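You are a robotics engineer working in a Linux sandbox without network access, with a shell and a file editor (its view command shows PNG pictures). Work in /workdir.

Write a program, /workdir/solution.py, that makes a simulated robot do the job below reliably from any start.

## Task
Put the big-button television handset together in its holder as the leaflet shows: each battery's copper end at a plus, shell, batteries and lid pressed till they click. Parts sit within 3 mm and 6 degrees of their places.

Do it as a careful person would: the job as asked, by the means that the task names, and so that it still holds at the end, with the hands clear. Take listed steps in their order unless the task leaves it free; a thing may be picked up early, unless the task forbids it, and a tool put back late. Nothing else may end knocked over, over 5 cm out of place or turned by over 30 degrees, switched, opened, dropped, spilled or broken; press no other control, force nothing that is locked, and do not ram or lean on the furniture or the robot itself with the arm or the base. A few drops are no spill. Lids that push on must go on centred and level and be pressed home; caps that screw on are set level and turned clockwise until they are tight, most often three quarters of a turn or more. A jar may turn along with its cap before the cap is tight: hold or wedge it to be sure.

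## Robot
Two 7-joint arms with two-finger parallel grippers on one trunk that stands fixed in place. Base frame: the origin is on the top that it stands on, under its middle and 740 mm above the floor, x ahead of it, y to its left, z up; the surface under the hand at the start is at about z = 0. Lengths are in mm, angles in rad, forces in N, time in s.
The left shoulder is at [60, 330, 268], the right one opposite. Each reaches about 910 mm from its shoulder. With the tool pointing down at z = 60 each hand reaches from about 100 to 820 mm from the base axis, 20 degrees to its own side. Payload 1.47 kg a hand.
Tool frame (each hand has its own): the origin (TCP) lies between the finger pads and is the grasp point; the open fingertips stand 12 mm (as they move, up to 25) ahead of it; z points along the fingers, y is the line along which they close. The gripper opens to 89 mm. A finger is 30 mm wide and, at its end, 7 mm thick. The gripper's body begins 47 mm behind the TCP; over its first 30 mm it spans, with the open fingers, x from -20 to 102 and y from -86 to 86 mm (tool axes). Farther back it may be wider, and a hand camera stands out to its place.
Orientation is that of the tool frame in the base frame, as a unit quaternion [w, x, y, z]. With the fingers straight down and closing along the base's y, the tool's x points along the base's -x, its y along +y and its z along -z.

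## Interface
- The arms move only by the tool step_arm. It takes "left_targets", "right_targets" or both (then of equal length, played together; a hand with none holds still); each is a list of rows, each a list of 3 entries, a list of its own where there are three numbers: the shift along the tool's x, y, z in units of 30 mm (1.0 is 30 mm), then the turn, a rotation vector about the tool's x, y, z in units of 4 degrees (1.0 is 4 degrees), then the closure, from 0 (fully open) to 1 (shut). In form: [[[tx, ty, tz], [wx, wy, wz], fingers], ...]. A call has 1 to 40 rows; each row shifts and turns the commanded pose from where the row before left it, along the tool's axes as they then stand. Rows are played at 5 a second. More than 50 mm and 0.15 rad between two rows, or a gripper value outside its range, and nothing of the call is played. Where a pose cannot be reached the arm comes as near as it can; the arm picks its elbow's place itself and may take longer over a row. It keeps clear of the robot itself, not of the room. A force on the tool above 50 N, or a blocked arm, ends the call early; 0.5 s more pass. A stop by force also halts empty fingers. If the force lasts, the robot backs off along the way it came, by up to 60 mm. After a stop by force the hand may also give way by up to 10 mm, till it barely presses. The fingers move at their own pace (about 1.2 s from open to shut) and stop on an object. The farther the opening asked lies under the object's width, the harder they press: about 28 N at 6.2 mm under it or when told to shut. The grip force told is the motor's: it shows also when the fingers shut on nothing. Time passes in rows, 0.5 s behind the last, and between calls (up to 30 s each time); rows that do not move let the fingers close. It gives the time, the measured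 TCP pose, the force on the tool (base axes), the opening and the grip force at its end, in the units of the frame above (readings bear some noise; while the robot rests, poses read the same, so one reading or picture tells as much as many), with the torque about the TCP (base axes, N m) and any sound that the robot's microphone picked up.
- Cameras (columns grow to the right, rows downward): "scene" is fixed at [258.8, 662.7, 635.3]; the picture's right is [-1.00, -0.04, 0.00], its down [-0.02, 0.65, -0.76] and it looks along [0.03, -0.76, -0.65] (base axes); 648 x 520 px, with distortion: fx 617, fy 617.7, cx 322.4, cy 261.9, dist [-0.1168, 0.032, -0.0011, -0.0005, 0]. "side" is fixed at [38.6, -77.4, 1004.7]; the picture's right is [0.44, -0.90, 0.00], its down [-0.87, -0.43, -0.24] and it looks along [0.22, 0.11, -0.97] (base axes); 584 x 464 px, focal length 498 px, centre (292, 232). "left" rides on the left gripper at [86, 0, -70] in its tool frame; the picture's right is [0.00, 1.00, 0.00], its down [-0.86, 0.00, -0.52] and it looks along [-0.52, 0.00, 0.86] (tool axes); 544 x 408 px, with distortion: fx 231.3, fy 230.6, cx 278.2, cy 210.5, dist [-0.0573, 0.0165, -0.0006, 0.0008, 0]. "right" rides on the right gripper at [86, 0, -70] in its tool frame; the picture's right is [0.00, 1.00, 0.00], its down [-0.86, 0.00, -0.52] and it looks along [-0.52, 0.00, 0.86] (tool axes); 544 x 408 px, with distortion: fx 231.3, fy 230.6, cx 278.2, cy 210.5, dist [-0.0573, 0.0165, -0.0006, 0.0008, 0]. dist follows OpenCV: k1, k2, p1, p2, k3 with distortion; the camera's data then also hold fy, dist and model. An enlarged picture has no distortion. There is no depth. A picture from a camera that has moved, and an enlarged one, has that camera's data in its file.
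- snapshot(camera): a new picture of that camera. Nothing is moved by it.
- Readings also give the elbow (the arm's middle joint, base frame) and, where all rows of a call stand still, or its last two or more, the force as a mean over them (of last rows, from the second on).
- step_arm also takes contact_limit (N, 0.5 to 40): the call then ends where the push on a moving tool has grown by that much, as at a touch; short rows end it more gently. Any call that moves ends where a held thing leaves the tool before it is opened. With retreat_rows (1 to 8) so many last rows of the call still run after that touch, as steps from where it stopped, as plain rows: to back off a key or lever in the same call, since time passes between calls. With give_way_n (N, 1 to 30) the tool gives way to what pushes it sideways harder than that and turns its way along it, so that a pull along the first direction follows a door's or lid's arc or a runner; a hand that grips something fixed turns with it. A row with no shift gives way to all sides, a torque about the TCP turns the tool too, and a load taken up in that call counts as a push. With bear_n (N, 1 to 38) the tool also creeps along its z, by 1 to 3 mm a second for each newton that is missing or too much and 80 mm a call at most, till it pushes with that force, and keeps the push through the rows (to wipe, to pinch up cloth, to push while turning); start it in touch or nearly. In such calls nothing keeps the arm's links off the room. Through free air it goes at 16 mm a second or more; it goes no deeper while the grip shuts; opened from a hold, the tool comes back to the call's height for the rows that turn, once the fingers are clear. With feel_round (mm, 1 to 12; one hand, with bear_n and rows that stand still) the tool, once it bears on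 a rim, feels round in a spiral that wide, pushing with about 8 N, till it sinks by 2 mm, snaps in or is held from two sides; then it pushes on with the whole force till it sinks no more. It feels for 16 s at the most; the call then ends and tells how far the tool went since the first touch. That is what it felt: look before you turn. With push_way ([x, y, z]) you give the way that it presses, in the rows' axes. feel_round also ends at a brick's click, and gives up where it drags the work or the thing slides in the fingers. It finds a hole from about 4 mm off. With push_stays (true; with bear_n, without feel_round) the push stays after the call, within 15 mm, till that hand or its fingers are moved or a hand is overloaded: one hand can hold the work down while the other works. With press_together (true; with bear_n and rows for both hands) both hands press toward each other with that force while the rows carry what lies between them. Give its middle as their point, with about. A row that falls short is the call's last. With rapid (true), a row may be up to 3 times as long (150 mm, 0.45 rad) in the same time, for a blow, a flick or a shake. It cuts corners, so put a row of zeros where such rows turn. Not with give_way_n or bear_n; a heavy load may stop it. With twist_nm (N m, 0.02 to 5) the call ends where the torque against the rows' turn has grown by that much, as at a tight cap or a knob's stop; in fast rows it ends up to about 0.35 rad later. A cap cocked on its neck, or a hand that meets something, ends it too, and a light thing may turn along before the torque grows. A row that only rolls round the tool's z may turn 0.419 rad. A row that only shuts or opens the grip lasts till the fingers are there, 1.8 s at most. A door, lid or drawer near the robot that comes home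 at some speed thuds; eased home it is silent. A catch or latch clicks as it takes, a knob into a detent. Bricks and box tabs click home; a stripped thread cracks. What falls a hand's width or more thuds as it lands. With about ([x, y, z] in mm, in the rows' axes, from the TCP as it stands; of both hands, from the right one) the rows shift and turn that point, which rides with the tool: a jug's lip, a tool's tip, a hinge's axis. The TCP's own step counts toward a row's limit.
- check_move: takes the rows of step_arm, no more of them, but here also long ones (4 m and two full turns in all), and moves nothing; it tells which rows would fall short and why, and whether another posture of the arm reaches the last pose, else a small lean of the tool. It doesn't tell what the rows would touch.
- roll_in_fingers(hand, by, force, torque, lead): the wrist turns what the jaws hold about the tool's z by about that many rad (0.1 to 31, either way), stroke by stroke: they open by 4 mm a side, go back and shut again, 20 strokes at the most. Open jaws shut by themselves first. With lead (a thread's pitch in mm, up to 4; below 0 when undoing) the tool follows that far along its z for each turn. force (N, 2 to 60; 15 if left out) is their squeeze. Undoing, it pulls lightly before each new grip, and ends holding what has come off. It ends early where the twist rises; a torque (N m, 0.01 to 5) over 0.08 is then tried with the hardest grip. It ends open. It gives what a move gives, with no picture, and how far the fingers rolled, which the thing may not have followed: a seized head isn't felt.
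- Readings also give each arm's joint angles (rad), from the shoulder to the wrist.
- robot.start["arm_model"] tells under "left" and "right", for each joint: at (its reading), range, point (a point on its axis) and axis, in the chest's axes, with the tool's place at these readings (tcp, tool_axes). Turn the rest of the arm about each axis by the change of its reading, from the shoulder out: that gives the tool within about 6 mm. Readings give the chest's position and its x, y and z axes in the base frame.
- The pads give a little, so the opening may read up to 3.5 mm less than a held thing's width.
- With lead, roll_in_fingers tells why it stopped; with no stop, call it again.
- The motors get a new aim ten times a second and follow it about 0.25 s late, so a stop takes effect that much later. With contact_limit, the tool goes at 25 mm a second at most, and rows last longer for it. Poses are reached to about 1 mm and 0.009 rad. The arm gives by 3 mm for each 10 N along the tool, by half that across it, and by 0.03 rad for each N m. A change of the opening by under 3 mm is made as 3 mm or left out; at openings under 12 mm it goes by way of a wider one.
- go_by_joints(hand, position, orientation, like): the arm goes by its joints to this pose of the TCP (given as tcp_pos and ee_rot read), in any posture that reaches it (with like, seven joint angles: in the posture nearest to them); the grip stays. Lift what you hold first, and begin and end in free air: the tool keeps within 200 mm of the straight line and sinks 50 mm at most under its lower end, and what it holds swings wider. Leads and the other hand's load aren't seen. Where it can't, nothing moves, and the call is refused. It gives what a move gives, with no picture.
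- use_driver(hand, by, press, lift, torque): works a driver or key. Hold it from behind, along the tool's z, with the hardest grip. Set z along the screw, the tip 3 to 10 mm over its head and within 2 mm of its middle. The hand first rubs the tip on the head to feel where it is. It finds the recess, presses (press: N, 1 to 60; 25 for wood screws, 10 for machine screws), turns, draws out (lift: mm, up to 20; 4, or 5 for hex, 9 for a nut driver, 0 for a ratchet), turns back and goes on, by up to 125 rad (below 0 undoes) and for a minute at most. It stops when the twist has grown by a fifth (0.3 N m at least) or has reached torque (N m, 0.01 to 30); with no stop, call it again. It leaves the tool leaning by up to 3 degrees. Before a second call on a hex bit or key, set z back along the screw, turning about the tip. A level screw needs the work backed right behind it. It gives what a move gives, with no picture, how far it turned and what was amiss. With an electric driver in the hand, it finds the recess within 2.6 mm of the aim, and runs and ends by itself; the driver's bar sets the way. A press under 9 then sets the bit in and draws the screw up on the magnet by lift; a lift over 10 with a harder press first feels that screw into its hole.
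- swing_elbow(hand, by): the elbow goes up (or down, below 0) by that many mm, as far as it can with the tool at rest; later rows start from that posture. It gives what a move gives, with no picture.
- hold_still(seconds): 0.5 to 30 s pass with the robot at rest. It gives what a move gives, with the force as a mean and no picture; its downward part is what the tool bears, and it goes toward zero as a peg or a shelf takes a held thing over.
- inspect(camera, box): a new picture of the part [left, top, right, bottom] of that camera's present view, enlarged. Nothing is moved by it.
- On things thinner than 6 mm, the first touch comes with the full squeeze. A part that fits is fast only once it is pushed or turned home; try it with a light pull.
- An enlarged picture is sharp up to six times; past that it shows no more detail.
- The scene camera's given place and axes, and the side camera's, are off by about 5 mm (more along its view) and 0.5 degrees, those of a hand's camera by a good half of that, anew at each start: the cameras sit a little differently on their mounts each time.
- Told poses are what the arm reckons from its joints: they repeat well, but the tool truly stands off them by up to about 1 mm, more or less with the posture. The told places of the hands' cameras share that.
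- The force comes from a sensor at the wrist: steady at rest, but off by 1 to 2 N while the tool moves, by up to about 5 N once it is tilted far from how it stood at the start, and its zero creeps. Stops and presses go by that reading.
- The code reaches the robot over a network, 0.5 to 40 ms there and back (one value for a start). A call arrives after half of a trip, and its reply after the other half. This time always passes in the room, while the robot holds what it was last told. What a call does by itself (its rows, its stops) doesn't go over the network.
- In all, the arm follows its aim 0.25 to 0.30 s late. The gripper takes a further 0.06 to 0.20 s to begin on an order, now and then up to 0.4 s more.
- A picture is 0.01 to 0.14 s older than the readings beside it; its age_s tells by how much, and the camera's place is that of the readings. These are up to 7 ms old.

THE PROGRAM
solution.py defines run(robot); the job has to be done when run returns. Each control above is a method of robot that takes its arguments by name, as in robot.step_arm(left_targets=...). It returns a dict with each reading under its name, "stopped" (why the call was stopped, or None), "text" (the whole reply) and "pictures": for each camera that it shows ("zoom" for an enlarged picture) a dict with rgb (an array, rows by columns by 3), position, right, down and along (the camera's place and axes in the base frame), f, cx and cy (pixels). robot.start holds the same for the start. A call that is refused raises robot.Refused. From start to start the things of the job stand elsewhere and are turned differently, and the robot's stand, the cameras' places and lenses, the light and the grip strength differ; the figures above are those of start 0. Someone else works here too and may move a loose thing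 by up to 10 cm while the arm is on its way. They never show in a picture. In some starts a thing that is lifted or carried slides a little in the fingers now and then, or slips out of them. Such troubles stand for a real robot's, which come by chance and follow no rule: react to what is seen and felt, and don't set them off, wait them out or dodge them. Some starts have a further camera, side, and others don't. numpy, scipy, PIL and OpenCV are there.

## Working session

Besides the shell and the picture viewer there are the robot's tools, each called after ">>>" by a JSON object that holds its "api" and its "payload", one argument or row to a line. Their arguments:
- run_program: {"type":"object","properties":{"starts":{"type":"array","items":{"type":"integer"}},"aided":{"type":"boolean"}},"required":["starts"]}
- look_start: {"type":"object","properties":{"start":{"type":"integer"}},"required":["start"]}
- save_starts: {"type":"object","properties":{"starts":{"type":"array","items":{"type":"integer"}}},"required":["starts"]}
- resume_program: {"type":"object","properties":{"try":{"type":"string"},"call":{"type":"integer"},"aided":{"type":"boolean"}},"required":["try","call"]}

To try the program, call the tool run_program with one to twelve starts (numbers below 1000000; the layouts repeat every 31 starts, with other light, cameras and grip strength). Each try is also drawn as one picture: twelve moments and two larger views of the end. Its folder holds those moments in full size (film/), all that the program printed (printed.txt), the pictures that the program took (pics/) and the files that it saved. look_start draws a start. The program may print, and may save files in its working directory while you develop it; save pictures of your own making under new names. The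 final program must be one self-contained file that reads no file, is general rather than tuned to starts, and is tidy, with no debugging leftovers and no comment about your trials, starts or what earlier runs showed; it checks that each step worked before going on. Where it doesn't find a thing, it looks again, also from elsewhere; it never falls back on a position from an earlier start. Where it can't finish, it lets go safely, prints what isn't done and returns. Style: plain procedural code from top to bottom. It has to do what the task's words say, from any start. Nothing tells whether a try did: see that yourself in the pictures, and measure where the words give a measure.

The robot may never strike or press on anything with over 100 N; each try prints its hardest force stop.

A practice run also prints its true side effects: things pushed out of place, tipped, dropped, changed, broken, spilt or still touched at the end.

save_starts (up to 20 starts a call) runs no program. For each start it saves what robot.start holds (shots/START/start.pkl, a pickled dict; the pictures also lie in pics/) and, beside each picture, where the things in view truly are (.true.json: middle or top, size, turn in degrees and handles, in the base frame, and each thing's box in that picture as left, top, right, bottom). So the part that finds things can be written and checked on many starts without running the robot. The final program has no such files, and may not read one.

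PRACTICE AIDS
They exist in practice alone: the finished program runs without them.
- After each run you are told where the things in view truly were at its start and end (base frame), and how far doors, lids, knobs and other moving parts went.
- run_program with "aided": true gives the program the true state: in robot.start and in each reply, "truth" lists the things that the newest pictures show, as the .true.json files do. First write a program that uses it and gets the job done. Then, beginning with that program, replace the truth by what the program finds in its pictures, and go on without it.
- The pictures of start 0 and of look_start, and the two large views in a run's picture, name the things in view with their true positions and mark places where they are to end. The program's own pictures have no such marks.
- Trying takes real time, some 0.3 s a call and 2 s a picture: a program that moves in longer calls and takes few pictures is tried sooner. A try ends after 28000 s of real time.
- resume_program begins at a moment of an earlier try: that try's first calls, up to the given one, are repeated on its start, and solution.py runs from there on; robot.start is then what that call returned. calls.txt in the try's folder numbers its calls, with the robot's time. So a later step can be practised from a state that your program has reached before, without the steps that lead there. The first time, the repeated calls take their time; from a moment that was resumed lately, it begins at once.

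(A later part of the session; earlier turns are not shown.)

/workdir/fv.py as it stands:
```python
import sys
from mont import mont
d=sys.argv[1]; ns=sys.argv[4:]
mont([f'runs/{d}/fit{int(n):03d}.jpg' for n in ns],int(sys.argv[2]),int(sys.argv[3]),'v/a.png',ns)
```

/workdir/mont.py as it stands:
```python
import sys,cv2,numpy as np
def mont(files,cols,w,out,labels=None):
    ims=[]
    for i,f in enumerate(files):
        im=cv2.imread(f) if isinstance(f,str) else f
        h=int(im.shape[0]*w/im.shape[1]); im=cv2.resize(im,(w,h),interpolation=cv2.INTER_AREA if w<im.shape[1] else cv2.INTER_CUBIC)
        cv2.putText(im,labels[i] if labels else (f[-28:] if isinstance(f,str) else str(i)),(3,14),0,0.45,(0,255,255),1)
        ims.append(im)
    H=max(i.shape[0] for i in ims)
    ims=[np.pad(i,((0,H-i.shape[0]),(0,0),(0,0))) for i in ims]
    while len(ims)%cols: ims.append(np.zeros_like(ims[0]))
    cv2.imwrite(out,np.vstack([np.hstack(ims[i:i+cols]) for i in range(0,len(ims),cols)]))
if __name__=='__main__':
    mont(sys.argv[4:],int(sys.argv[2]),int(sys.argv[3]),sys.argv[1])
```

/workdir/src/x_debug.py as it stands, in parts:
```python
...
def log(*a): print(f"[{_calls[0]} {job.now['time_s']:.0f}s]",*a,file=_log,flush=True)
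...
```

```bash
cd /workdir && grep -E "seated|GO FAIL|mount|feel" runs/011_start0/log.txt | cut -c1-170 | head -30; sed -n '/plan circuit/,$p' runs/011_start0/log.txt | grep -E "^\[" | grep -vE "slide/pick|go/pick|seated|lift/" | sed 's/step //; s/{.contact_limit.: 4.0}//' | cut -c1-175 | head -75
```

```text
[16 14s] mount [-1.99 -1.69  2.9 ] [ 0.16 -0.1   0.05] 1.0039 bench (354.46,-39.88,0.12 y-89.85 t0.0,0.0)
[52 41s] round button seated (0.52,0.69,0.01 y-0.05 t-0.0,0.0) 0.89
[66 56s] first rocker seated (-0.51,0.36,0.01 y-1.24 t-0.0,-0.0) 0.83
[80 73s] second rocker seated (0.20,-0.70,-0.01 y0.02 t-0.1,0.1) 0.81
[94 87s] big button seated (0.49,-0.34,0.01 y1.53 t-0.1,0.1) 0.87
[107 105s] mount [0.56 0.07 0.73] [ 0.02  0.2  -0.07] 0.999 bench (355.19,-40.35,0.03 y-90.21 t0.0,0.0)
[119 129s] step l bear/put_in/assemble 5 (-32.39,12.09,47.87 y87.46 t-0.3,-0.2) F [ 0.2 -0.2  1.2] o 8.0 {'bear_n': 6, 'feel_round': 3} stopped in row 5 (left hand): it s
[122 132s] orange button seated (1.00,0.63,0.01 y-0.83 t0.0,-0.0) 0.91
[158 181s] step l bear/put_in/assemble 5 (-30.09,-14.60,47.97 y90.21 t-0.0,-0.1) F [ 1.2 -0.3  1.5] o 8.0 {'bear_n': 6, 'feel_round': 3} stopped in row 5 (left hand): it 
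[161 183s] green button seated (-0.93,1.06,0.01 y0.34 t-0.0,-0.0) 0.9
[175 198s] yellow button seated (-0.53,0.02,0.01 y1.27 t-0.0,-0.0) 0.93
[189 212s] blue button seated (0.29,0.07,0.01 y0.01 t-0.1,-0.1) 0.94
[205 236s] step l bear/put_in/assemble 5 (-3.84,-1.61,55.27 y90.89 t-0.8,-0.3) F [ 0.9 -0.2  0.3] o 19.9 {'bear_n': 6, 'feel_round': 3} stopped in row 5 (left hand): it s
[209 239s] circuit board seated (-1.68,-0.83,0.08 y0.50 t0.2,0.1) 0.84
[228 256s] back shell seated (0.28,0.56,0.64 y0.31 t0.1,0.0) 0.88
[237 269s] back shell seated (0.24,0.34,-0.32 y0.29 t-0.0,-0.0) 0.95
[251 284s] first battery seated (-0.55,-0.31,-0.41 y0.19 t0.1,-0.0) 0.75
[259 297s] first battery seated (-0.44,-0.28,0.65 y0.40 t-0.0,0.0) 0.58
[273 313s] second battery seated (-1.00,0.68,-0.87 y0.73 t-0.1,0.0) 0.75
[281 326s] second battery seated (-1.28,0.32,-0.57 y0.96 t0.0,-0.0) 0.4
[293 349s] step l bear/put_in/assemble 5 (-47.75,0.13,67.07 y-178.82 t-0.7,0.1) F [-0.2  1.4  1.3] o 44.8 {'bear_n': 6, 'feel_round': 3} stopped in row 5 (left hand): it 
[296 351s] battery lid seated (-0.60,0.22,0.36 y0.94 t0.0,0.0) 0.73
[304 364s] battery lid seated (-0.16,0.87,-0.57 y0.73 t-0.0,0.0) 0.73
[189 212s] ==== plan circuit board left 90 (14.86,105.62,11.51 y1.28 t-0.0,-0.0)
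[192 214s] fit#75 pick_up BOARD 0.91 (15.56,105.74,11.88 y1.12 t0.2,0.0) d (-0.17,0.12,0.37 y-0.16 t0.2,0.1)
[194 217s] l creep/pick_up 8 (15.67,105.77,40.77 y91.35 t-0.2,-0.0) F [0.3 0.1 0.3] o 33.6   
[195 218s] l set_opening/pick_up 1 (15.57,105.76,40.77 y91.35 t-0.2,-0.0) F [0.4 0.4 0.4] o 19.9   
[197 218s] fit#76 in_hand BOARD 0.83 (18.00,105.89,11.95 y1.01 t0.4,0.0) d (0.54,0.13,0.07 y-0.11 t0.3,-0.0)
[197 218s] held (0.05,-2.43,28.82 y90.35 t-0.4,0.2)
[198 220s] l go/put_in 6 (-1.85,-0.20,67.17 y90.32 t-0.1,0.3) F [ 0.2  0.3 -0.2] o 19.9   
[200 220s] fit#77 in_hand BOARD 0.81 (-0.13,-0.59,38.27 y0.15 t0.0,-0.0) d (-0.04,0.08,-0.07 y0.18 t-0.1,0.0)
[200 220s] held (0.46,-1.89,28.89 y90.17 t-0.3,0.2)
[202 220s] fit#78 put_in shell 0.21 (0.79,-0.19,0.01 y-0.26 t-0.0,0.0) d (0.79,-0.19,0.01 y-0.26 t-0.0,0.0)
[203 222s] l slide/put_in/assemble 2 (-0.55,0.31,64.17 y89.75 t-0.1,0.5) F [ 0.1  0.2 -0.2] o 19.9   
[204 223s] l creep/put_in/assemble 7 (-1.15,0.90,61.27 y89.75 t-0.1,0.5) F [ 0.3  0.5 -0.1] o 19.9  stopped in row 4 (left hand): the force on the tool changed by as much as w
[205 236s] l bear/put_in/assemble 5 (-3.84,-1.61,55.27 y90.89 t-0.8,-0.3) F [ 0.9 -0.2  0.3] o 19.9 {'bear_n': 6, 'feel_round': 3} stopped in row 5 (left hand): it sank and be
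[205 236s] 1.754, -1.834]
[206 237s] l set_opening/put_in/assem 1 (-3.84,-1.61,55.17 y90.89 t-0.8,-0.3) F [0.3 0.1 0.1] o 27.9   
[209 239s] fit#79 put_in BOARD 0.84 (-0.90,-1.01,27.09 y0.24 t0.2,0.1) d (-1.68,-0.83,0.08 y0.50 t0.2,0.1)
[209 239s] ==== plan back shell left 180 (-2.27,-187.45,-0.88 y-18.99 t-0.1,0.1)
[212 242s] fit#80 pick_up BACK 0.91 (-2.77,-186.94,-0.74 y-18.99 t-0.0,0.1) d (-0.64,0.32,0.14 y-0.00 t0.0,0.0)
[214 245s] l creep/pick_up 8 (-2.47,-187.10,27.37 y160.99 t0.1,-0.1) F [0.3 0.1 0. ] o 69.2   
[215 247s] l set_opening/pick_up 1 (-2.47,-187.20,27.47 y160.99 t0.1,-0.1) F [ 0.3  0.4 -0.1] o 56.0   
[217 247s] fit#81 in_hand BACK 0.88 (-2.41,-186.65,-0.65 y-19.03 t0.0,0.1) d (-0.18,0.09,-0.01 y-0.04 t0.0,0.0)
[217 247s] held (-0.16,-0.50,28.12 y-179.98 t0.1,-0.0)
[218 250s] l go/put_in 8 (-0.14,-0.49,68.67 y-179.95 t-0.1,0.1) F [ 0.3  0.2 -0.6] o 56.0   
[220 250s] fit#82 in_hand BACK 0.91 (-0.40,-0.41,40.53 y-0.13 t-0.1,-0.1) d (-0.31,-0.13,-0.03 y-0.16 t0.1,-0.0)
[220 250s] held (-0.22,-0.12,28.15 y-179.83 t0.0,-0.0)
[222 250s] fit#83 put_in shell 0.00 (0.00,0.00,0.00 y0.00 t0.0,0.0) d (0.00,0.00,0.00 y0.00 t0.0,0.0)
[223 251s] l slide/put_in/assemble 2 (0.66,-0.49,66.37 y-179.95 t-0.1,0.1) F [ 0.2  0.1 -0.4] o 56.0   
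[224 254s] l creep/put_in/assemble 10 (0.35,0.21,51.97 y-179.63 t0.1,-0.1) F [0.2 0.3 0.4] o 56.0  stopped in row 10 (left hand): the force on the tool changed by as much as w
[225 255s] l set_opening/put_in/assem 1 (0.35,0.21,51.87 y-179.63 t0.1,-0.1) F [0.2 0.1 0.1] o 64.0   
[228 256s] fit#84 put_in BACK 0.88 (0.28,0.56,23.64 y0.31 t0.1,0.0) d (0.28,0.56,0.64 y0.31 t0.1,0.0)
[229 258s] l set_opening/press_home/p 1 (-0.35,0.61,76.17 y-179.63 t0.1,-0.1) F [ 0.3  0.1 -0.2] o 0.0   
[230 259s] l slide/press_home/put_in 2 (0.76,-0.69,79.37 y-179.63 t0.1,-0.1) F [ 0.3  0.1 -0.2] o 0.0   
[231 261s] l creep/press_home/put_in 9 (0.65,0.01,68.57 y-179.63 t0.1,-0.1) F [0.1 0.4 0.7] o 0.0  stopped in row 8 (left hand): the force on the tool changed by as much as wa
[232 263s] l bear/press_home/put_in 8 (1.15,0.41,68.17 y-179.47 t0.2,-0.1) F [-1.7  2.7 11.7] o 0.0 {'bear_n': 12}  
[232 263s] ght_grip_force: 0.1
[233 266s] l bear/press_home/put_in 8 (0.95,0.21,66.97 y-179.47 t0.2,0.0) F [-5.5  6.5 21.9] o 0.0 {'bear_n': 22}  {'heard': 'snap'}
[233 266s] ce: 0.1
[234 268s] l bear/press_home/put_in 8 (1.05,0.31,66.77 y-179.47 t0.1,0.1) F [-9.6 10.3 34.3] o 0.0 {'bear_n': 35}  
[234 268s] ght_grip_force: 0.0
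[237 269s] fit#85 put_in BACK 0.95 (0.24,0.34,22.68 y0.29 t-0.0,-0.0) d (0.24,0.34,-0.32 y0.29 t-0.0,-0.0)
[237 269s] ==== plan first battery left 180 (149.17,-157.81,1.93 y47.82 t1.8,-0.0)
[239 272s] fit#86 pick_up BATTERY 0.89 (147.57,-156.15,5.34 y46.40 t1.4,0.0) d (2.63,-0.14,3.34 y1.58 t-0.4,0.0)
[241 275s] l creep/pick_up 9 (147.62,-156.26,27.57 y-133.59 t-0.1,-0.2) F [0.5 0.2 0.2] o 23.9   
[242 277s] l set_opening/pick_up 1 (147.52,-156.26,27.57 y-133.59 t-0.1,-0.2) F [0.5 0.1 0.1] o 10.4   
[243 277s] fit#87 in_hand BATTERY 0.55 (148.13,-156.12,5.35 y46.25 t1.4,0.0) d (-0.04,0.08,0.00 y-0.16 t-0.0,-0.0)
[243 277s] held (0.55,0.43,22.22 y-179.83 t-1.5,0.2)
[244 280s] l go/put_in 10 (-50.12,-6.17,74.67 y-179.63 t-1.6,-0.0) F [ 0.4  0.3 -0.1] o 10.4   
[245 280s] fit#88 in_hand BATTERY 0.54 (-50.69,-5.95,52.49 y0.24 t-0.6,-0.2) d (0.01,-0.09,0.05 y0.03 t-0.4,0.0)
[245 280s] held (0.06,-0.23,22.19 y-179.86 t-1.0,0.2)
[246 280s] fit#89 put_in BACK 0.80 (1.16,0.05,22.91 y0.02 t-0.0,-0.0) d (1.16,0.05,-0.09 y0.02 t-0.0,-0.0)
[247 281s] l slide/put_in/assemble 2 (-48.12,-7.07,71.77 y179.80 t-1.1,0.0) F [ 0.4  0.2 -0.3] o 10.4   
[248 282s] l creep/put_in/assemble 3 (-47.92,-7.17,68.57 y179.80 t-1.1,0.0) F [ 0.2  0.3 -0.1] o 10.4   
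[249 283s] l set_opening/put_in/assem 1 (-47.92,-7.17,68.57 y-179.63 t-1.1,-0.0) F [0.5 0.1 0.1] o 18.1   
[251 284s] fit#90 put_in BATTERY 0.75 (-48.88,-7.47,36.75 y0.20 t0.1,-0.0) d (-0.55,-0.31,-0.41 y0.19 t0.1,-0.0)
[252 286s] l set_opening/press_home/p 1 (-48.32,-7.67,93.27 y-179.71 t-1.1,-0.0) F [ 0.2  0.2 -0.2] o 0.0   
[253 287s] l slide/press_home/put_in 3 (-48.22,-6.27,78.67 y-179.71 t0.2,0.0) F [0.5 0.2 0. ] o 0.0   
[254 289s] l creep/press_home/put_in 8 (-47.42,-6.86,66.17 y-179.71 t0.2,0.0) F [0.4 0.1 0.6] o 0.0  stopped in row 8 (left hand): the force on the tool changed by as much as 
[255 291s] l bear/press_home/put_in 8 (-47.33,-5.26,65.87 y-179.63 t0.2,0.0) F [-0.8  3.7 12.9] o 0.0 {'bear_n': 12}  {'heard': 'snap'}
[255 291s] ce: 0.1
[256 294s] l bear/press_home/put_in 8 (-47.23,-5.06,65.77 y-179.63 t0.1,0.1) F [-3.7  6.5 21.8] o 0.0 {'bear_n': 22}  
[256 294s] ght_grip_force: 0.0
[257 296s] l bear/press_home/put_in 8 (-47.13,-4.96,65.67 y-179.63 t0.1,0.4) F [-8.1 11.  36.3] o 0.0 {'bear_n': 35}  
[257 296s] ght_grip_force: 0.1
[259 297s] fit#91 put_in BATTERY 0.58 (-48.77,-7.44,37.81 y0.41 t-0.0,0.0) d (-0.44,-0.28,0.65 y0.40 t-0.0,0.0)
[259 297s] ==== plan second battery left 0 (256.08,-118.02,4.78 y143.96 t1.5,0.0)
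[261 300s] fit#92 pick_up BATTERY 0.86 (255.10,-117.63,4.40 y143.30 t-0.1,0.0) d (0.30,-0.26,-0.39 y-0.65 t-1.5,-0.0)
[263 304s] l creep/pick_up 9 (255.09,-118.67,26.57 y143.08 t-0.1,-0.3) F [ 0.6  0.1 -0.1] o 23.9   
[264 305s] l set_opening/pick_up 1 (255.19,-118.57,26.57 y143.08 t0.2,0.1) F [ 0.5  0.1 -0.2] o 10.4   
[265 305s] fit#93 in_hand BATTERY 0.47 (254.39,-117.78,4.43 y142.94 t-0.0,0.4) d (0.02,0.08,0.04 y-0.36 t0.4,0.0)
[265 305s] held (-1.19,-0.19,22.14 y0.14 t-0.2,-0.3)
[266 308s] l go/put_in 11 (-48.77,6.13,76.37 y-179.95 t0.1,-0.4) F [ 0.5  0.1 -0.3] o 10.4   
[267 308s] fit#94 in_hand BATTERY 0.47 (-48.97,6.33,54.24 y-179.97 t-0.4,-0.1) d (0.04,-0.09,0.00 y0.12 t-0.5,0.0)
[267 308s] held (-0.23,-0.04,22.14 y0.02 t0.4,-0.3)
[268 308s] fit#95 put_in BACK 0.50 (0.00,-0.31,22.97 y0.03 t-0.0,0.0) d (0.00,-0.31,-0.03 y0.03 t-0.0,0.0)
[269 309s] l slide/put_in/assemble 2 (-49.47,6.13,72.27 y-179.96 t-0.4,-0.2) F [ 0.6 -0.1 -0.2] o 10.4   
```

View /workdir/runs/011_start0/film.png

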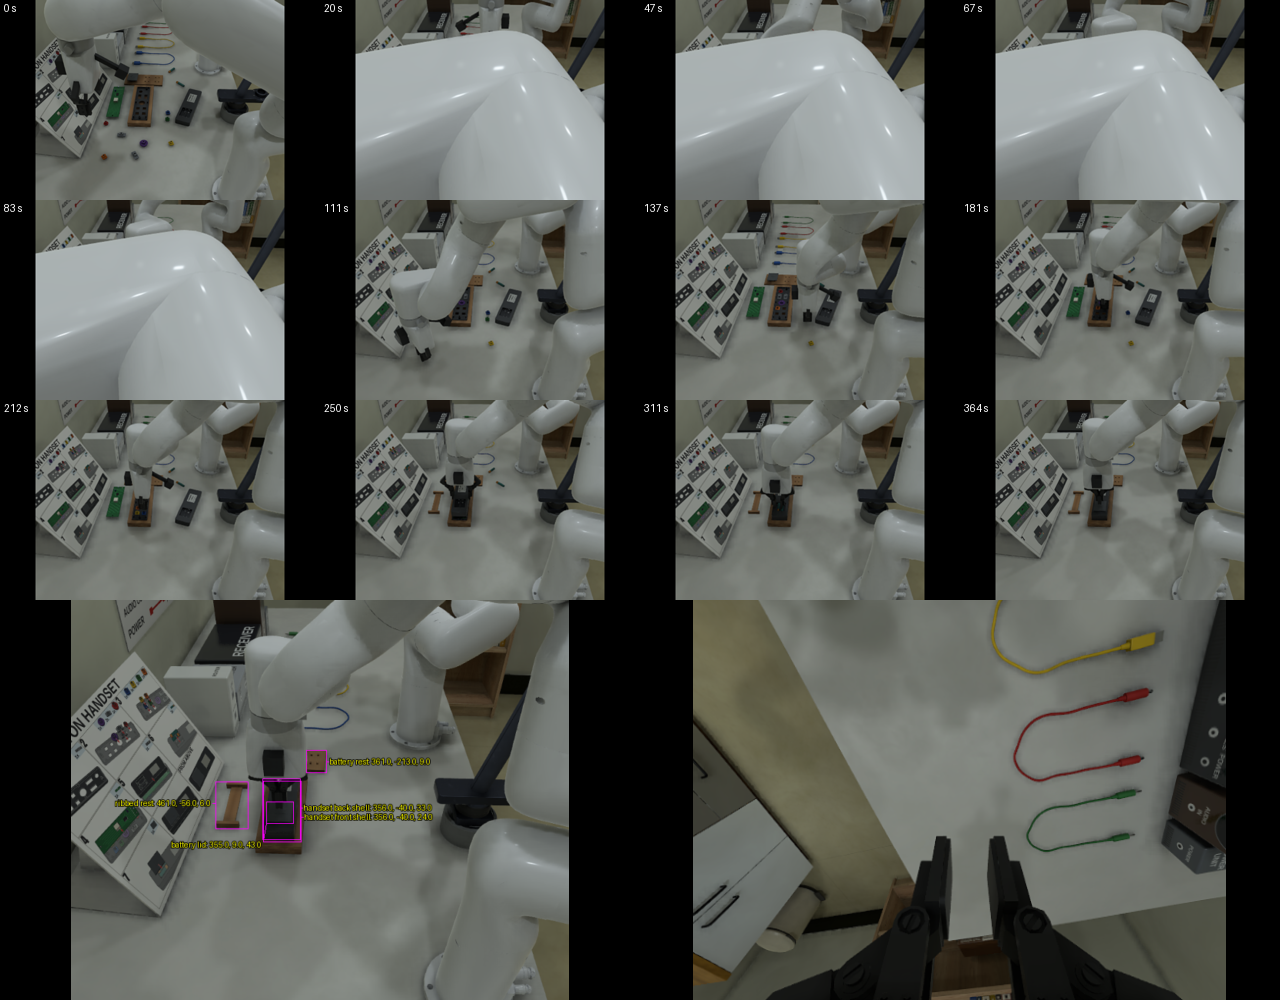

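```bash
cd /workdir && cat > lg.sh <<'EOF'
#!/bin/bash
# lg.sh run from to [width]
awk -v a=$2 -v b=$3 '/^\[/{split(substr($1,2),x," "); n=x[1]+0} n>=a&&n<=b&&/^\[/' runs/$1/log.txt | sed -E "s/step //; s/\{.contact_limit.: 4.0\}//; s/stopped in row ([0-9]+) \([a-z]+ hand\): the force on the tool changed.*/TOUCH \1/; s/\/assem[a-z]*//; s/ +/ /g" | cut -c1-${4:-150}
EOF
chmod +x lg.sh; ./lg.sh 011_start0 100 121 330; echo; ./lg.sh 011_start0 152 158 330;  ./lg.sh 011_start0 205 205 400; ./lg.sh 011_start0 277 302 330 | grep -v grip_f
```

```text
[101 98s] fit#46 calibrate shell 0.82 (1.23,1.42,0.12 y-0.59 t0.2,0.2) d (0.23,-0.58,0.12 y-0.59 t0.2,0.2)
[102 102s] l go/calibrate 16 (30.33,-34.24,93.88 y-121.73 t0.3,0.2) F [-0.1 0.2 0.4] o 88.7 
[104 102s] fit#47 calibrate shell 0.88 (-0.25,1.77,0.42 y-0.55 t-0.1,0.1) d (0.74,-0.23,0.42 y-0.55 t-0.1,0.1)
[105 105s] l go/calibrate 9 (-54.34,54.68,153.38 y-171.64 t0.1,-0.1) F [-0.1 0.2 -0.3] o 88.7 
[107 105s] fit#48 calibrate shell 0.98 (0.42,2.02,0.56 y-0.53 t0.0,0.3) d (0.41,0.02,0.56 y-0.53 t0.0,0.3)
[107 105s] mount [0.56 0.07 0.73] [ 0.02 0.2 -0.07] 0.999 bench (355.19,-40.35,0.03 y-90.21 t0.0,0.0)
[108 108s] l go/pick_up 10 (-252.50,98.29,69.17 y128.38 t0.2,-0.2) F [0.1 0.4 0.2] o 21.7 
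[109 108s] fit#49 pick_up SQUARE 0.96 (-253.27,98.06,0.18 y127.61 t0.0,-0.0) d (-0.38,-0.13,0.21 y-0.61 t0.0,-0.0)
[110 109s] l slide/pick_up 3 (-252.90,97.99,48.57 y127.55 t0.1,0.0) F [0. 0.3 0.1] o 21.7 
[111 111s] l creep/pick_up 8 (-252.90,98.39,34.67 y127.66 t0.1,0.0) F [0. 0.3 0.3] o 21.7 
[112 113s] l set_opening/pick_up 1 (-252.90,98.39,34.87 y127.66 t0.1,0.0) F [0.1 0.1 0.8] o 8.0 
[113 113s] fit#50 in_hand SQUARE 0.77 (-252.89,98.51,0.37 y129.59 t0.0,-0.0) d (0.03,0.12,-0.00 y1.98 t-0.0,-0.0)
[113 113s] held (-0.15,-0.11,34.50 y-1.94 t-0.1,0.1)
[114 115s] l go/put_in 9 (-29.99,11.40,55.67 y87.80 t-0.1,0.2) F [-0.3 0.2 0.1] o 8.0 
[115 115s] fit#51 in_hand SQUARE 0.84 (-29.98,12.14,21.18 y90.72 t0.2,0.1) d (0.02,-0.03,0.00 y0.98 t-0.0,-0.0)
[115 115s] held (-0.68,-0.12,34.50 y-2.91 t-0.1,0.1)
[116 115s] fit#52 put_in shell 0.87 (-0.32,-0.41,-0.03 y0.04 t0.0,0.0) d (-0.32,-0.41,-0.03 y0.04 t0.0,0.0)
[117 116s] l slide/put_in 2 (-30.19,10.60,52.67 y86.89 t-0.1,0.2) F [0. 0.2 0.3] o 8.0 
[118 118s] l creep/put_in 4 (-29.99,11.80,50.87 y86.89 t-0.1,0.2) F [-0.2 0.4 0.9] o 8.0 TOUCH 4
[119 129s] l bear/put_in 5 (-32.39,12.09,47.87 y87.46 t-0.3,-0.2) F [ 0.2 -0.2 1.2] o 8.0 {'bear_n': 6, 'feel_round': 3} stopped in row 5 (left hand): it sank and bears again, or is held from two sides; the commanded pose is now the measured one {'the left tool went since the first touch': [0.2, 2.7, -3.1], 'stopped in row 5 (le
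[119 129s] , 1.756, -1.834]
[120 130s] l set_opening/put_in 1 (-32.39,12.09,48.07 y87.46 t-0.3,-0.2) F [ 0. -0.1 1.2] o 15.6 
[121 132s] l slide/lift/put_in 4 (-32.29,12.59,72.07 y87.46 t-0.3,-0.2) F [ 0.3 0.2 -0.1] o 15.6 

[152 166s] fit#61 in_hand SQUARE 0.51 (-70.01,-102.85,0.76 y-178.55 t-0.1,-0.0) d (-0.03,0.08,-0.00 y-0.36 t-0.0,-0.0)
[152 166s] held (-0.46,-0.22,34.41 y-89.76 t0.3,0.2)
[153 168s] l go/put_in 7 (-29.90,-12.40,55.87 y90.32 t0.1,0.1) F [0.4 0.4 0.1] o 8.0 
[154 168s] fit#62 in_hand SQUARE 0.64 (-30.17,-11.91,21.45 y-179.65 t-0.2,-0.1) d (0.42,-0.10,-0.00 y0.27 t-0.0,-0.0)
[154 168s] held (-0.56,0.20,34.42 y-90.03 t0.3,0.2)
[155 168s] fit#63 put_in shell 0.73 (-0.67,0.31,0.10 y0.07 t0.0,0.0) d (-0.67,0.31,0.10 y0.07 t0.0,0.0)
[156 169s] l slide/put_in 2 (-30.30,-12.90,53.67 y90.44 t0.1,0.1) F [0.1 0.3 0.1] o 8.0 
[157 170s] l creep/put_in 4 (-30.00,-13.10,51.27 y89.86 t0.2,0.1) F [0.2 0.5 0.8] o 8.0 TOUCH 4
[158 181s] l bear/put_in 5 (-30.09,-14.60,47.97 y90.21 t-0.0,-0.1) F [ 1.2 -0.3 1.5] o 8.0 {'bear_n': 6, 'feel_round': 3} stopped in row 5 (left hand): it sank and bears again, or is held from two sides; the commanded pose is now the measured one {'the left tool went since the first touch': [-1.8, 0.4, -3.4], 'stopped in row 5 (
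[158 181s] 1.756, -1.834]
[205 236s] l bear/put_in 5 (-3.84,-1.61,55.27 y90.89 t-0.8,-0.3) F [ 0.9 -0.2 0.3] o 19.9 {'bear_n': 6, 'feel_round': 3} stopped in row 5 (left hand): it sank and bears again, or is held from two sides; the commanded pose is now the measured one {'the left tool went since the first touch': [-2.3, 2.9, -4.6], 'stopped in row 5 (left hand)': 'it sank and bears again, or is held from two sides; the c
[205 236s] 1.754, -1.834]
[277 320s] l bear/press_home/put_in 8 (-49.28,8.93,65.97 y-179.95 t-0.0,-0.2) F [-2.5 3.9 13.6] o 0.0 {'bear_n': 12} {'heard': 'snap'}
[277 320s] ce: 0.0
[278 322s] l bear/press_home/put_in 8 (-49.18,9.23,65.87 y-179.95 t-0.0,-0.2) F [-4.6 6.9 23.9] o 0.0 {'bear_n': 22} 
[279 324s] l bear/press_home/put_in 8 (-49.08,9.43,65.77 y-179.95 t0.0,0.2) F [-8.6 10.2 34.9] o 0.0 {'bear_n': 35} 
[280 326s] l slide/lift/press_home 4 (-49.47,7.43,82.57 y-179.95 t-0.1,-0.2) F [ 0.6 0.3 -0.2] o 0.0 
[281 326s] fit#97 put_in BATTERY 0.40 (-48.21,6.55,36.65 y-179.02 t0.0,-0.0) d (-1.28,0.32,-0.57 y0.96 t0.0,-0.0)
[281 326s] second battery seated (-1.28,0.32,-0.57 y0.96 t0.0,-0.0) 0.4
[281 326s] ==== plan battery lid left 180 (174.55,57.30,19.15 y-0.98 t-0.0,-0.0)
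[282 328s] l go/pick_up 8 (174.65,57.74,76.67 y179.24 t0.2,0.1) F [0.5 0.2 0.2] o 58.7 
[283 328s] fit#98 pick_up LID 0.79 (174.08,57.26,18.83 y-1.11 t-0.1,-0.0) d (0.40,-0.03,-0.32 y-0.14 t-0.0,-0.0)
[284 329s] l slide/pick_up 3 (174.25,57.54,55.07 y179.24 t0.2,0.1) F [ 0.6 0.3 -0.1] o 58.7 
[285 332s] l creep/pick_up 9 (174.05,57.64,40.97 y178.75 t0.2,0.1) F [0.6 0.2 0.1] o 58.7 
[286 333s] l set_opening/pick_up 1 (174.15,57.44,40.77 y178.59 t-0.2,0.0) F [0.4 0.2 0.1] o 44.8 
[287 333s] fit#99 in_hand LID 0.71 (174.24,57.69,18.61 y-1.59 t-0.3,0.0) d (-0.04,0.10,-0.02 y-0.32 t0.1,-0.0)
[287 333s] held (0.15,-0.26,22.16 y-179.82 t0.2,-0.0)
[288 336s] l go/put_in 9 (-49.65,-0.47,76.37 y-179.95 t0.2,-0.0) F [ 0.4 0.1 -0.2] o 44.8 
[289 336s] fit#100 in_hand LID 0.64 (-51.68,-0.05,54.21 y-0.36 t0.0,0.0) d (-0.24,-0.08,-0.00 y-0.22 t0.0,-0.0)
[289 336s] held (-2.10,-0.42,22.15 y-179.60 t0.1,-0.0)
[290 336s] fit#101 put_in BACK 0.69 (0.82,-0.19,22.86 y0.02 t0.0,0.0) d (0.82,-0.19,-0.14 y0.02 t0.0,0.0)
[291 337s] l slide/put_in 2 (-46.75,-0.06,73.07 y-179.31 t0.2,0.0) F [ 0.4 0.1 -0.1] o 44.8 
[292 338s] l creep/put_in 6 (-46.95,-0.06,69.67 y-179.31 t0.2,0.0) F [0.4 0.5 0.9] o 44.8 TOUCH 5
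[293 349s] l bear/put_in 5 (-47.75,0.13,67.07 y-178.82 t-0.7,0.1) F [-0.2 1.4 1.3] o 44.8 {'bear_n': 6, 'feel_round': 3} stopped in row 5 (left hand): it sank and bears again, or is held from two sides; the commanded pose is now the measured one {'the left tool went since the first touch': [0.0, 1.1, -2.3], 'stopped in row 5 (le
[293 349s] 1.754, -1.836]
[294 350s] l set_opening/put_in 1 (-47.75,0.23,67.07 y-178.82 t-0.7,0.1) F [ 0.6 0.4 -0.3] o 52.8 
[295 351s] l slide/lift/put_in 4 (-47.75,0.33,91.47 y-178.82 t-0.6,0.1) F [ 0.5 0.2 -0.3] o 52.8 
[296 351s] fit#102 put_in LID 0.73 (-49.28,0.01,43.21 y0.96 t0.0,0.0) d (-0.60,0.22,0.36 y0.94 t0.0,0.0)
[296 351s] battery lid seated (-0.60,0.22,0.36 y0.94 t0.0,0.0) 0.73
[297 353s] l set_opening/press_home/p 1 (-47.65,0.43,91.37 y-178.82 t-0.6,0.1) F [ 0.7 0.3 -0.4] o 0.0 
[298 354s] l slide/press_home/put_in 2 (-48.65,-0.37,81.97 y-178.82 t-0.2,0.1) F [ 0.4 0.2 -0.2] o 0.0 
[299 356s] l creep/press_home/put_in 8 (-48.25,0.23,72.57 y-178.82 t-0.2,0.1) F [0.3 0.3 0.8] o 0.0 TOUCH 7
[300 358s] l bear/press_home/put_in 8 (-48.45,0.33,71.47 y-178.82 t-0.1,0.2) F [-3.6 4.2 11.7] o 0.0 {'bear_n': 12} {'heard': 'snap'}
[300 358s] e: 0.1
[301 360s] l bear/press_home/put_in 8 (-48.45,0.43,71.37 y-178.82 t-0.1,0.4) F [-7.6 8.2 23.1] o 0.0 {'bear_n': 22} 
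[302 362s] l bear/press_home/put_in 8 (-48.45,0.43,71.27 y-178.82 t-0.1,0.4) F [-9.7 11.7 33.8] o 0.0 {'bear_n': 35} 
```

```bash
cd /workdir && ./lg.sh 011_start0 123 151 130 | grep -E "fit|plan|held|set_op|TOUCH" ; python fv.py 011_start0 3 600 51 62 77 94 99 100
```

```text
[124 134s] fit#54 pick_up SQUARE 0.97 (-74.39,-102.47,0.16 y-178.18 t-0.0,-0.0) d (-0.47,-0.08,0.18 y-0.05 t-0.0,-0.0)
[127 138s] l set_opening/pick_up 1 (-74.18,-102.16,34.57 y92.04 t0.1,-0.1) F [0.3 0.4 0.2] o 7.6 
[128 138s] fit#55 in_hand SQUARE 0.37 (-74.33,-102.27,0.06 y-178.11 t-0.1,0.0) d (-0.06,0.05,0.00 y0.07 t-0.0,0.0)
[128 138s] held (0.03,0.23,34.51 y-89.85 t-0.0,0.1)
[129 140s] l set_opening/pick_up 1 (-74.18,-102.06,34.57 y92.04 t0.1,-0.1) F [0.1 0.3 0.2] o 21.7 
[130 141s] ==== plan green button left 270 (-74.39,-102.47,0.16 y-178.18 t-0.0,-0.0)
[132 142s] fit#56 pick_up SQUARE 0.97 (-73.39,-102.43,0.35 y-178.14 t-0.0,-0.0) d (-0.13,-0.03,0.19 y0.04 t-0.0,-0.0)
[135 147s] l set_opening/pick_up 1 (-73.38,-102.26,35.57 y92.04 t-0.0,0.2) F [0.1 0.3 0.8] o 8.0 
[136 147s] fit#57 in_hand SQUARE 0.37 (-73.57,-101.43,0.55 y-178.47 t-0.1,-0.0) d (0.02,-0.01,-0.00 y-0.33 t-0.0,-0.0)
[136 147s] held (-0.83,0.02,35.03 y-89.49 t0.3,0.0)
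[137 149s] l set_opening/pick_up 1 (-73.48,-102.26,35.47 y92.04 t-0.0,0.2) F [0.2 0.4 0.1] o 21.7 
[138 150s] ==== plan green button left 270 (-73.39,-102.43,0.35 y-178.14 t-0.0,-0.0)
[140 152s] fit#58 pick_up SQUARE 0.94 (-72.05,-102.18,0.50 y-178.16 t-0.1,-0.0) d (0.40,-0.26,0.16 y-0.02 t-0.0,-0.0)
[143 156s] l set_opening/pick_up 1 (-71.58,-102.55,34.77 y91.93 t-0.2,-0.2) F [0.1 0.2 0.3] o 7.6 
[144 156s] fit#59 in_hand SQUARE 0.40 (-70.61,-101.71,0.61 y-177.61 t-0.0,-0.0) d (0.07,0.28,0.00 y0.55 t0.0,0.0)
[144 156s] held (-0.68,-0.85,34.17 y-90.46 t-0.2,-0.2)
[145 158s] l set_opening/pick_up 1 (-71.58,-102.55,34.67 y91.93 t-0.2,-0.2) F [0.2 0.1 0.3] o 21.7 
[146 160s] ==== plan green button left 270 (-72.05,-102.18,0.50 y-178.16 t-0.1,-0.0)
[148 161s] fit#60 pick_up SQUARE 0.95 (-70.14,-102.77,0.56 y-178.07 t-0.1,-0.0) d (-0.17,-0.27,0.06 y0.09 t-0.0,-0.0)
[151 166s] l set_opening/pick_up 1 (-70.07,-103.25,35.17 y91.70 t0.1,0.2) F [ 0.4 -0.1 0.7] o 8.0 
```

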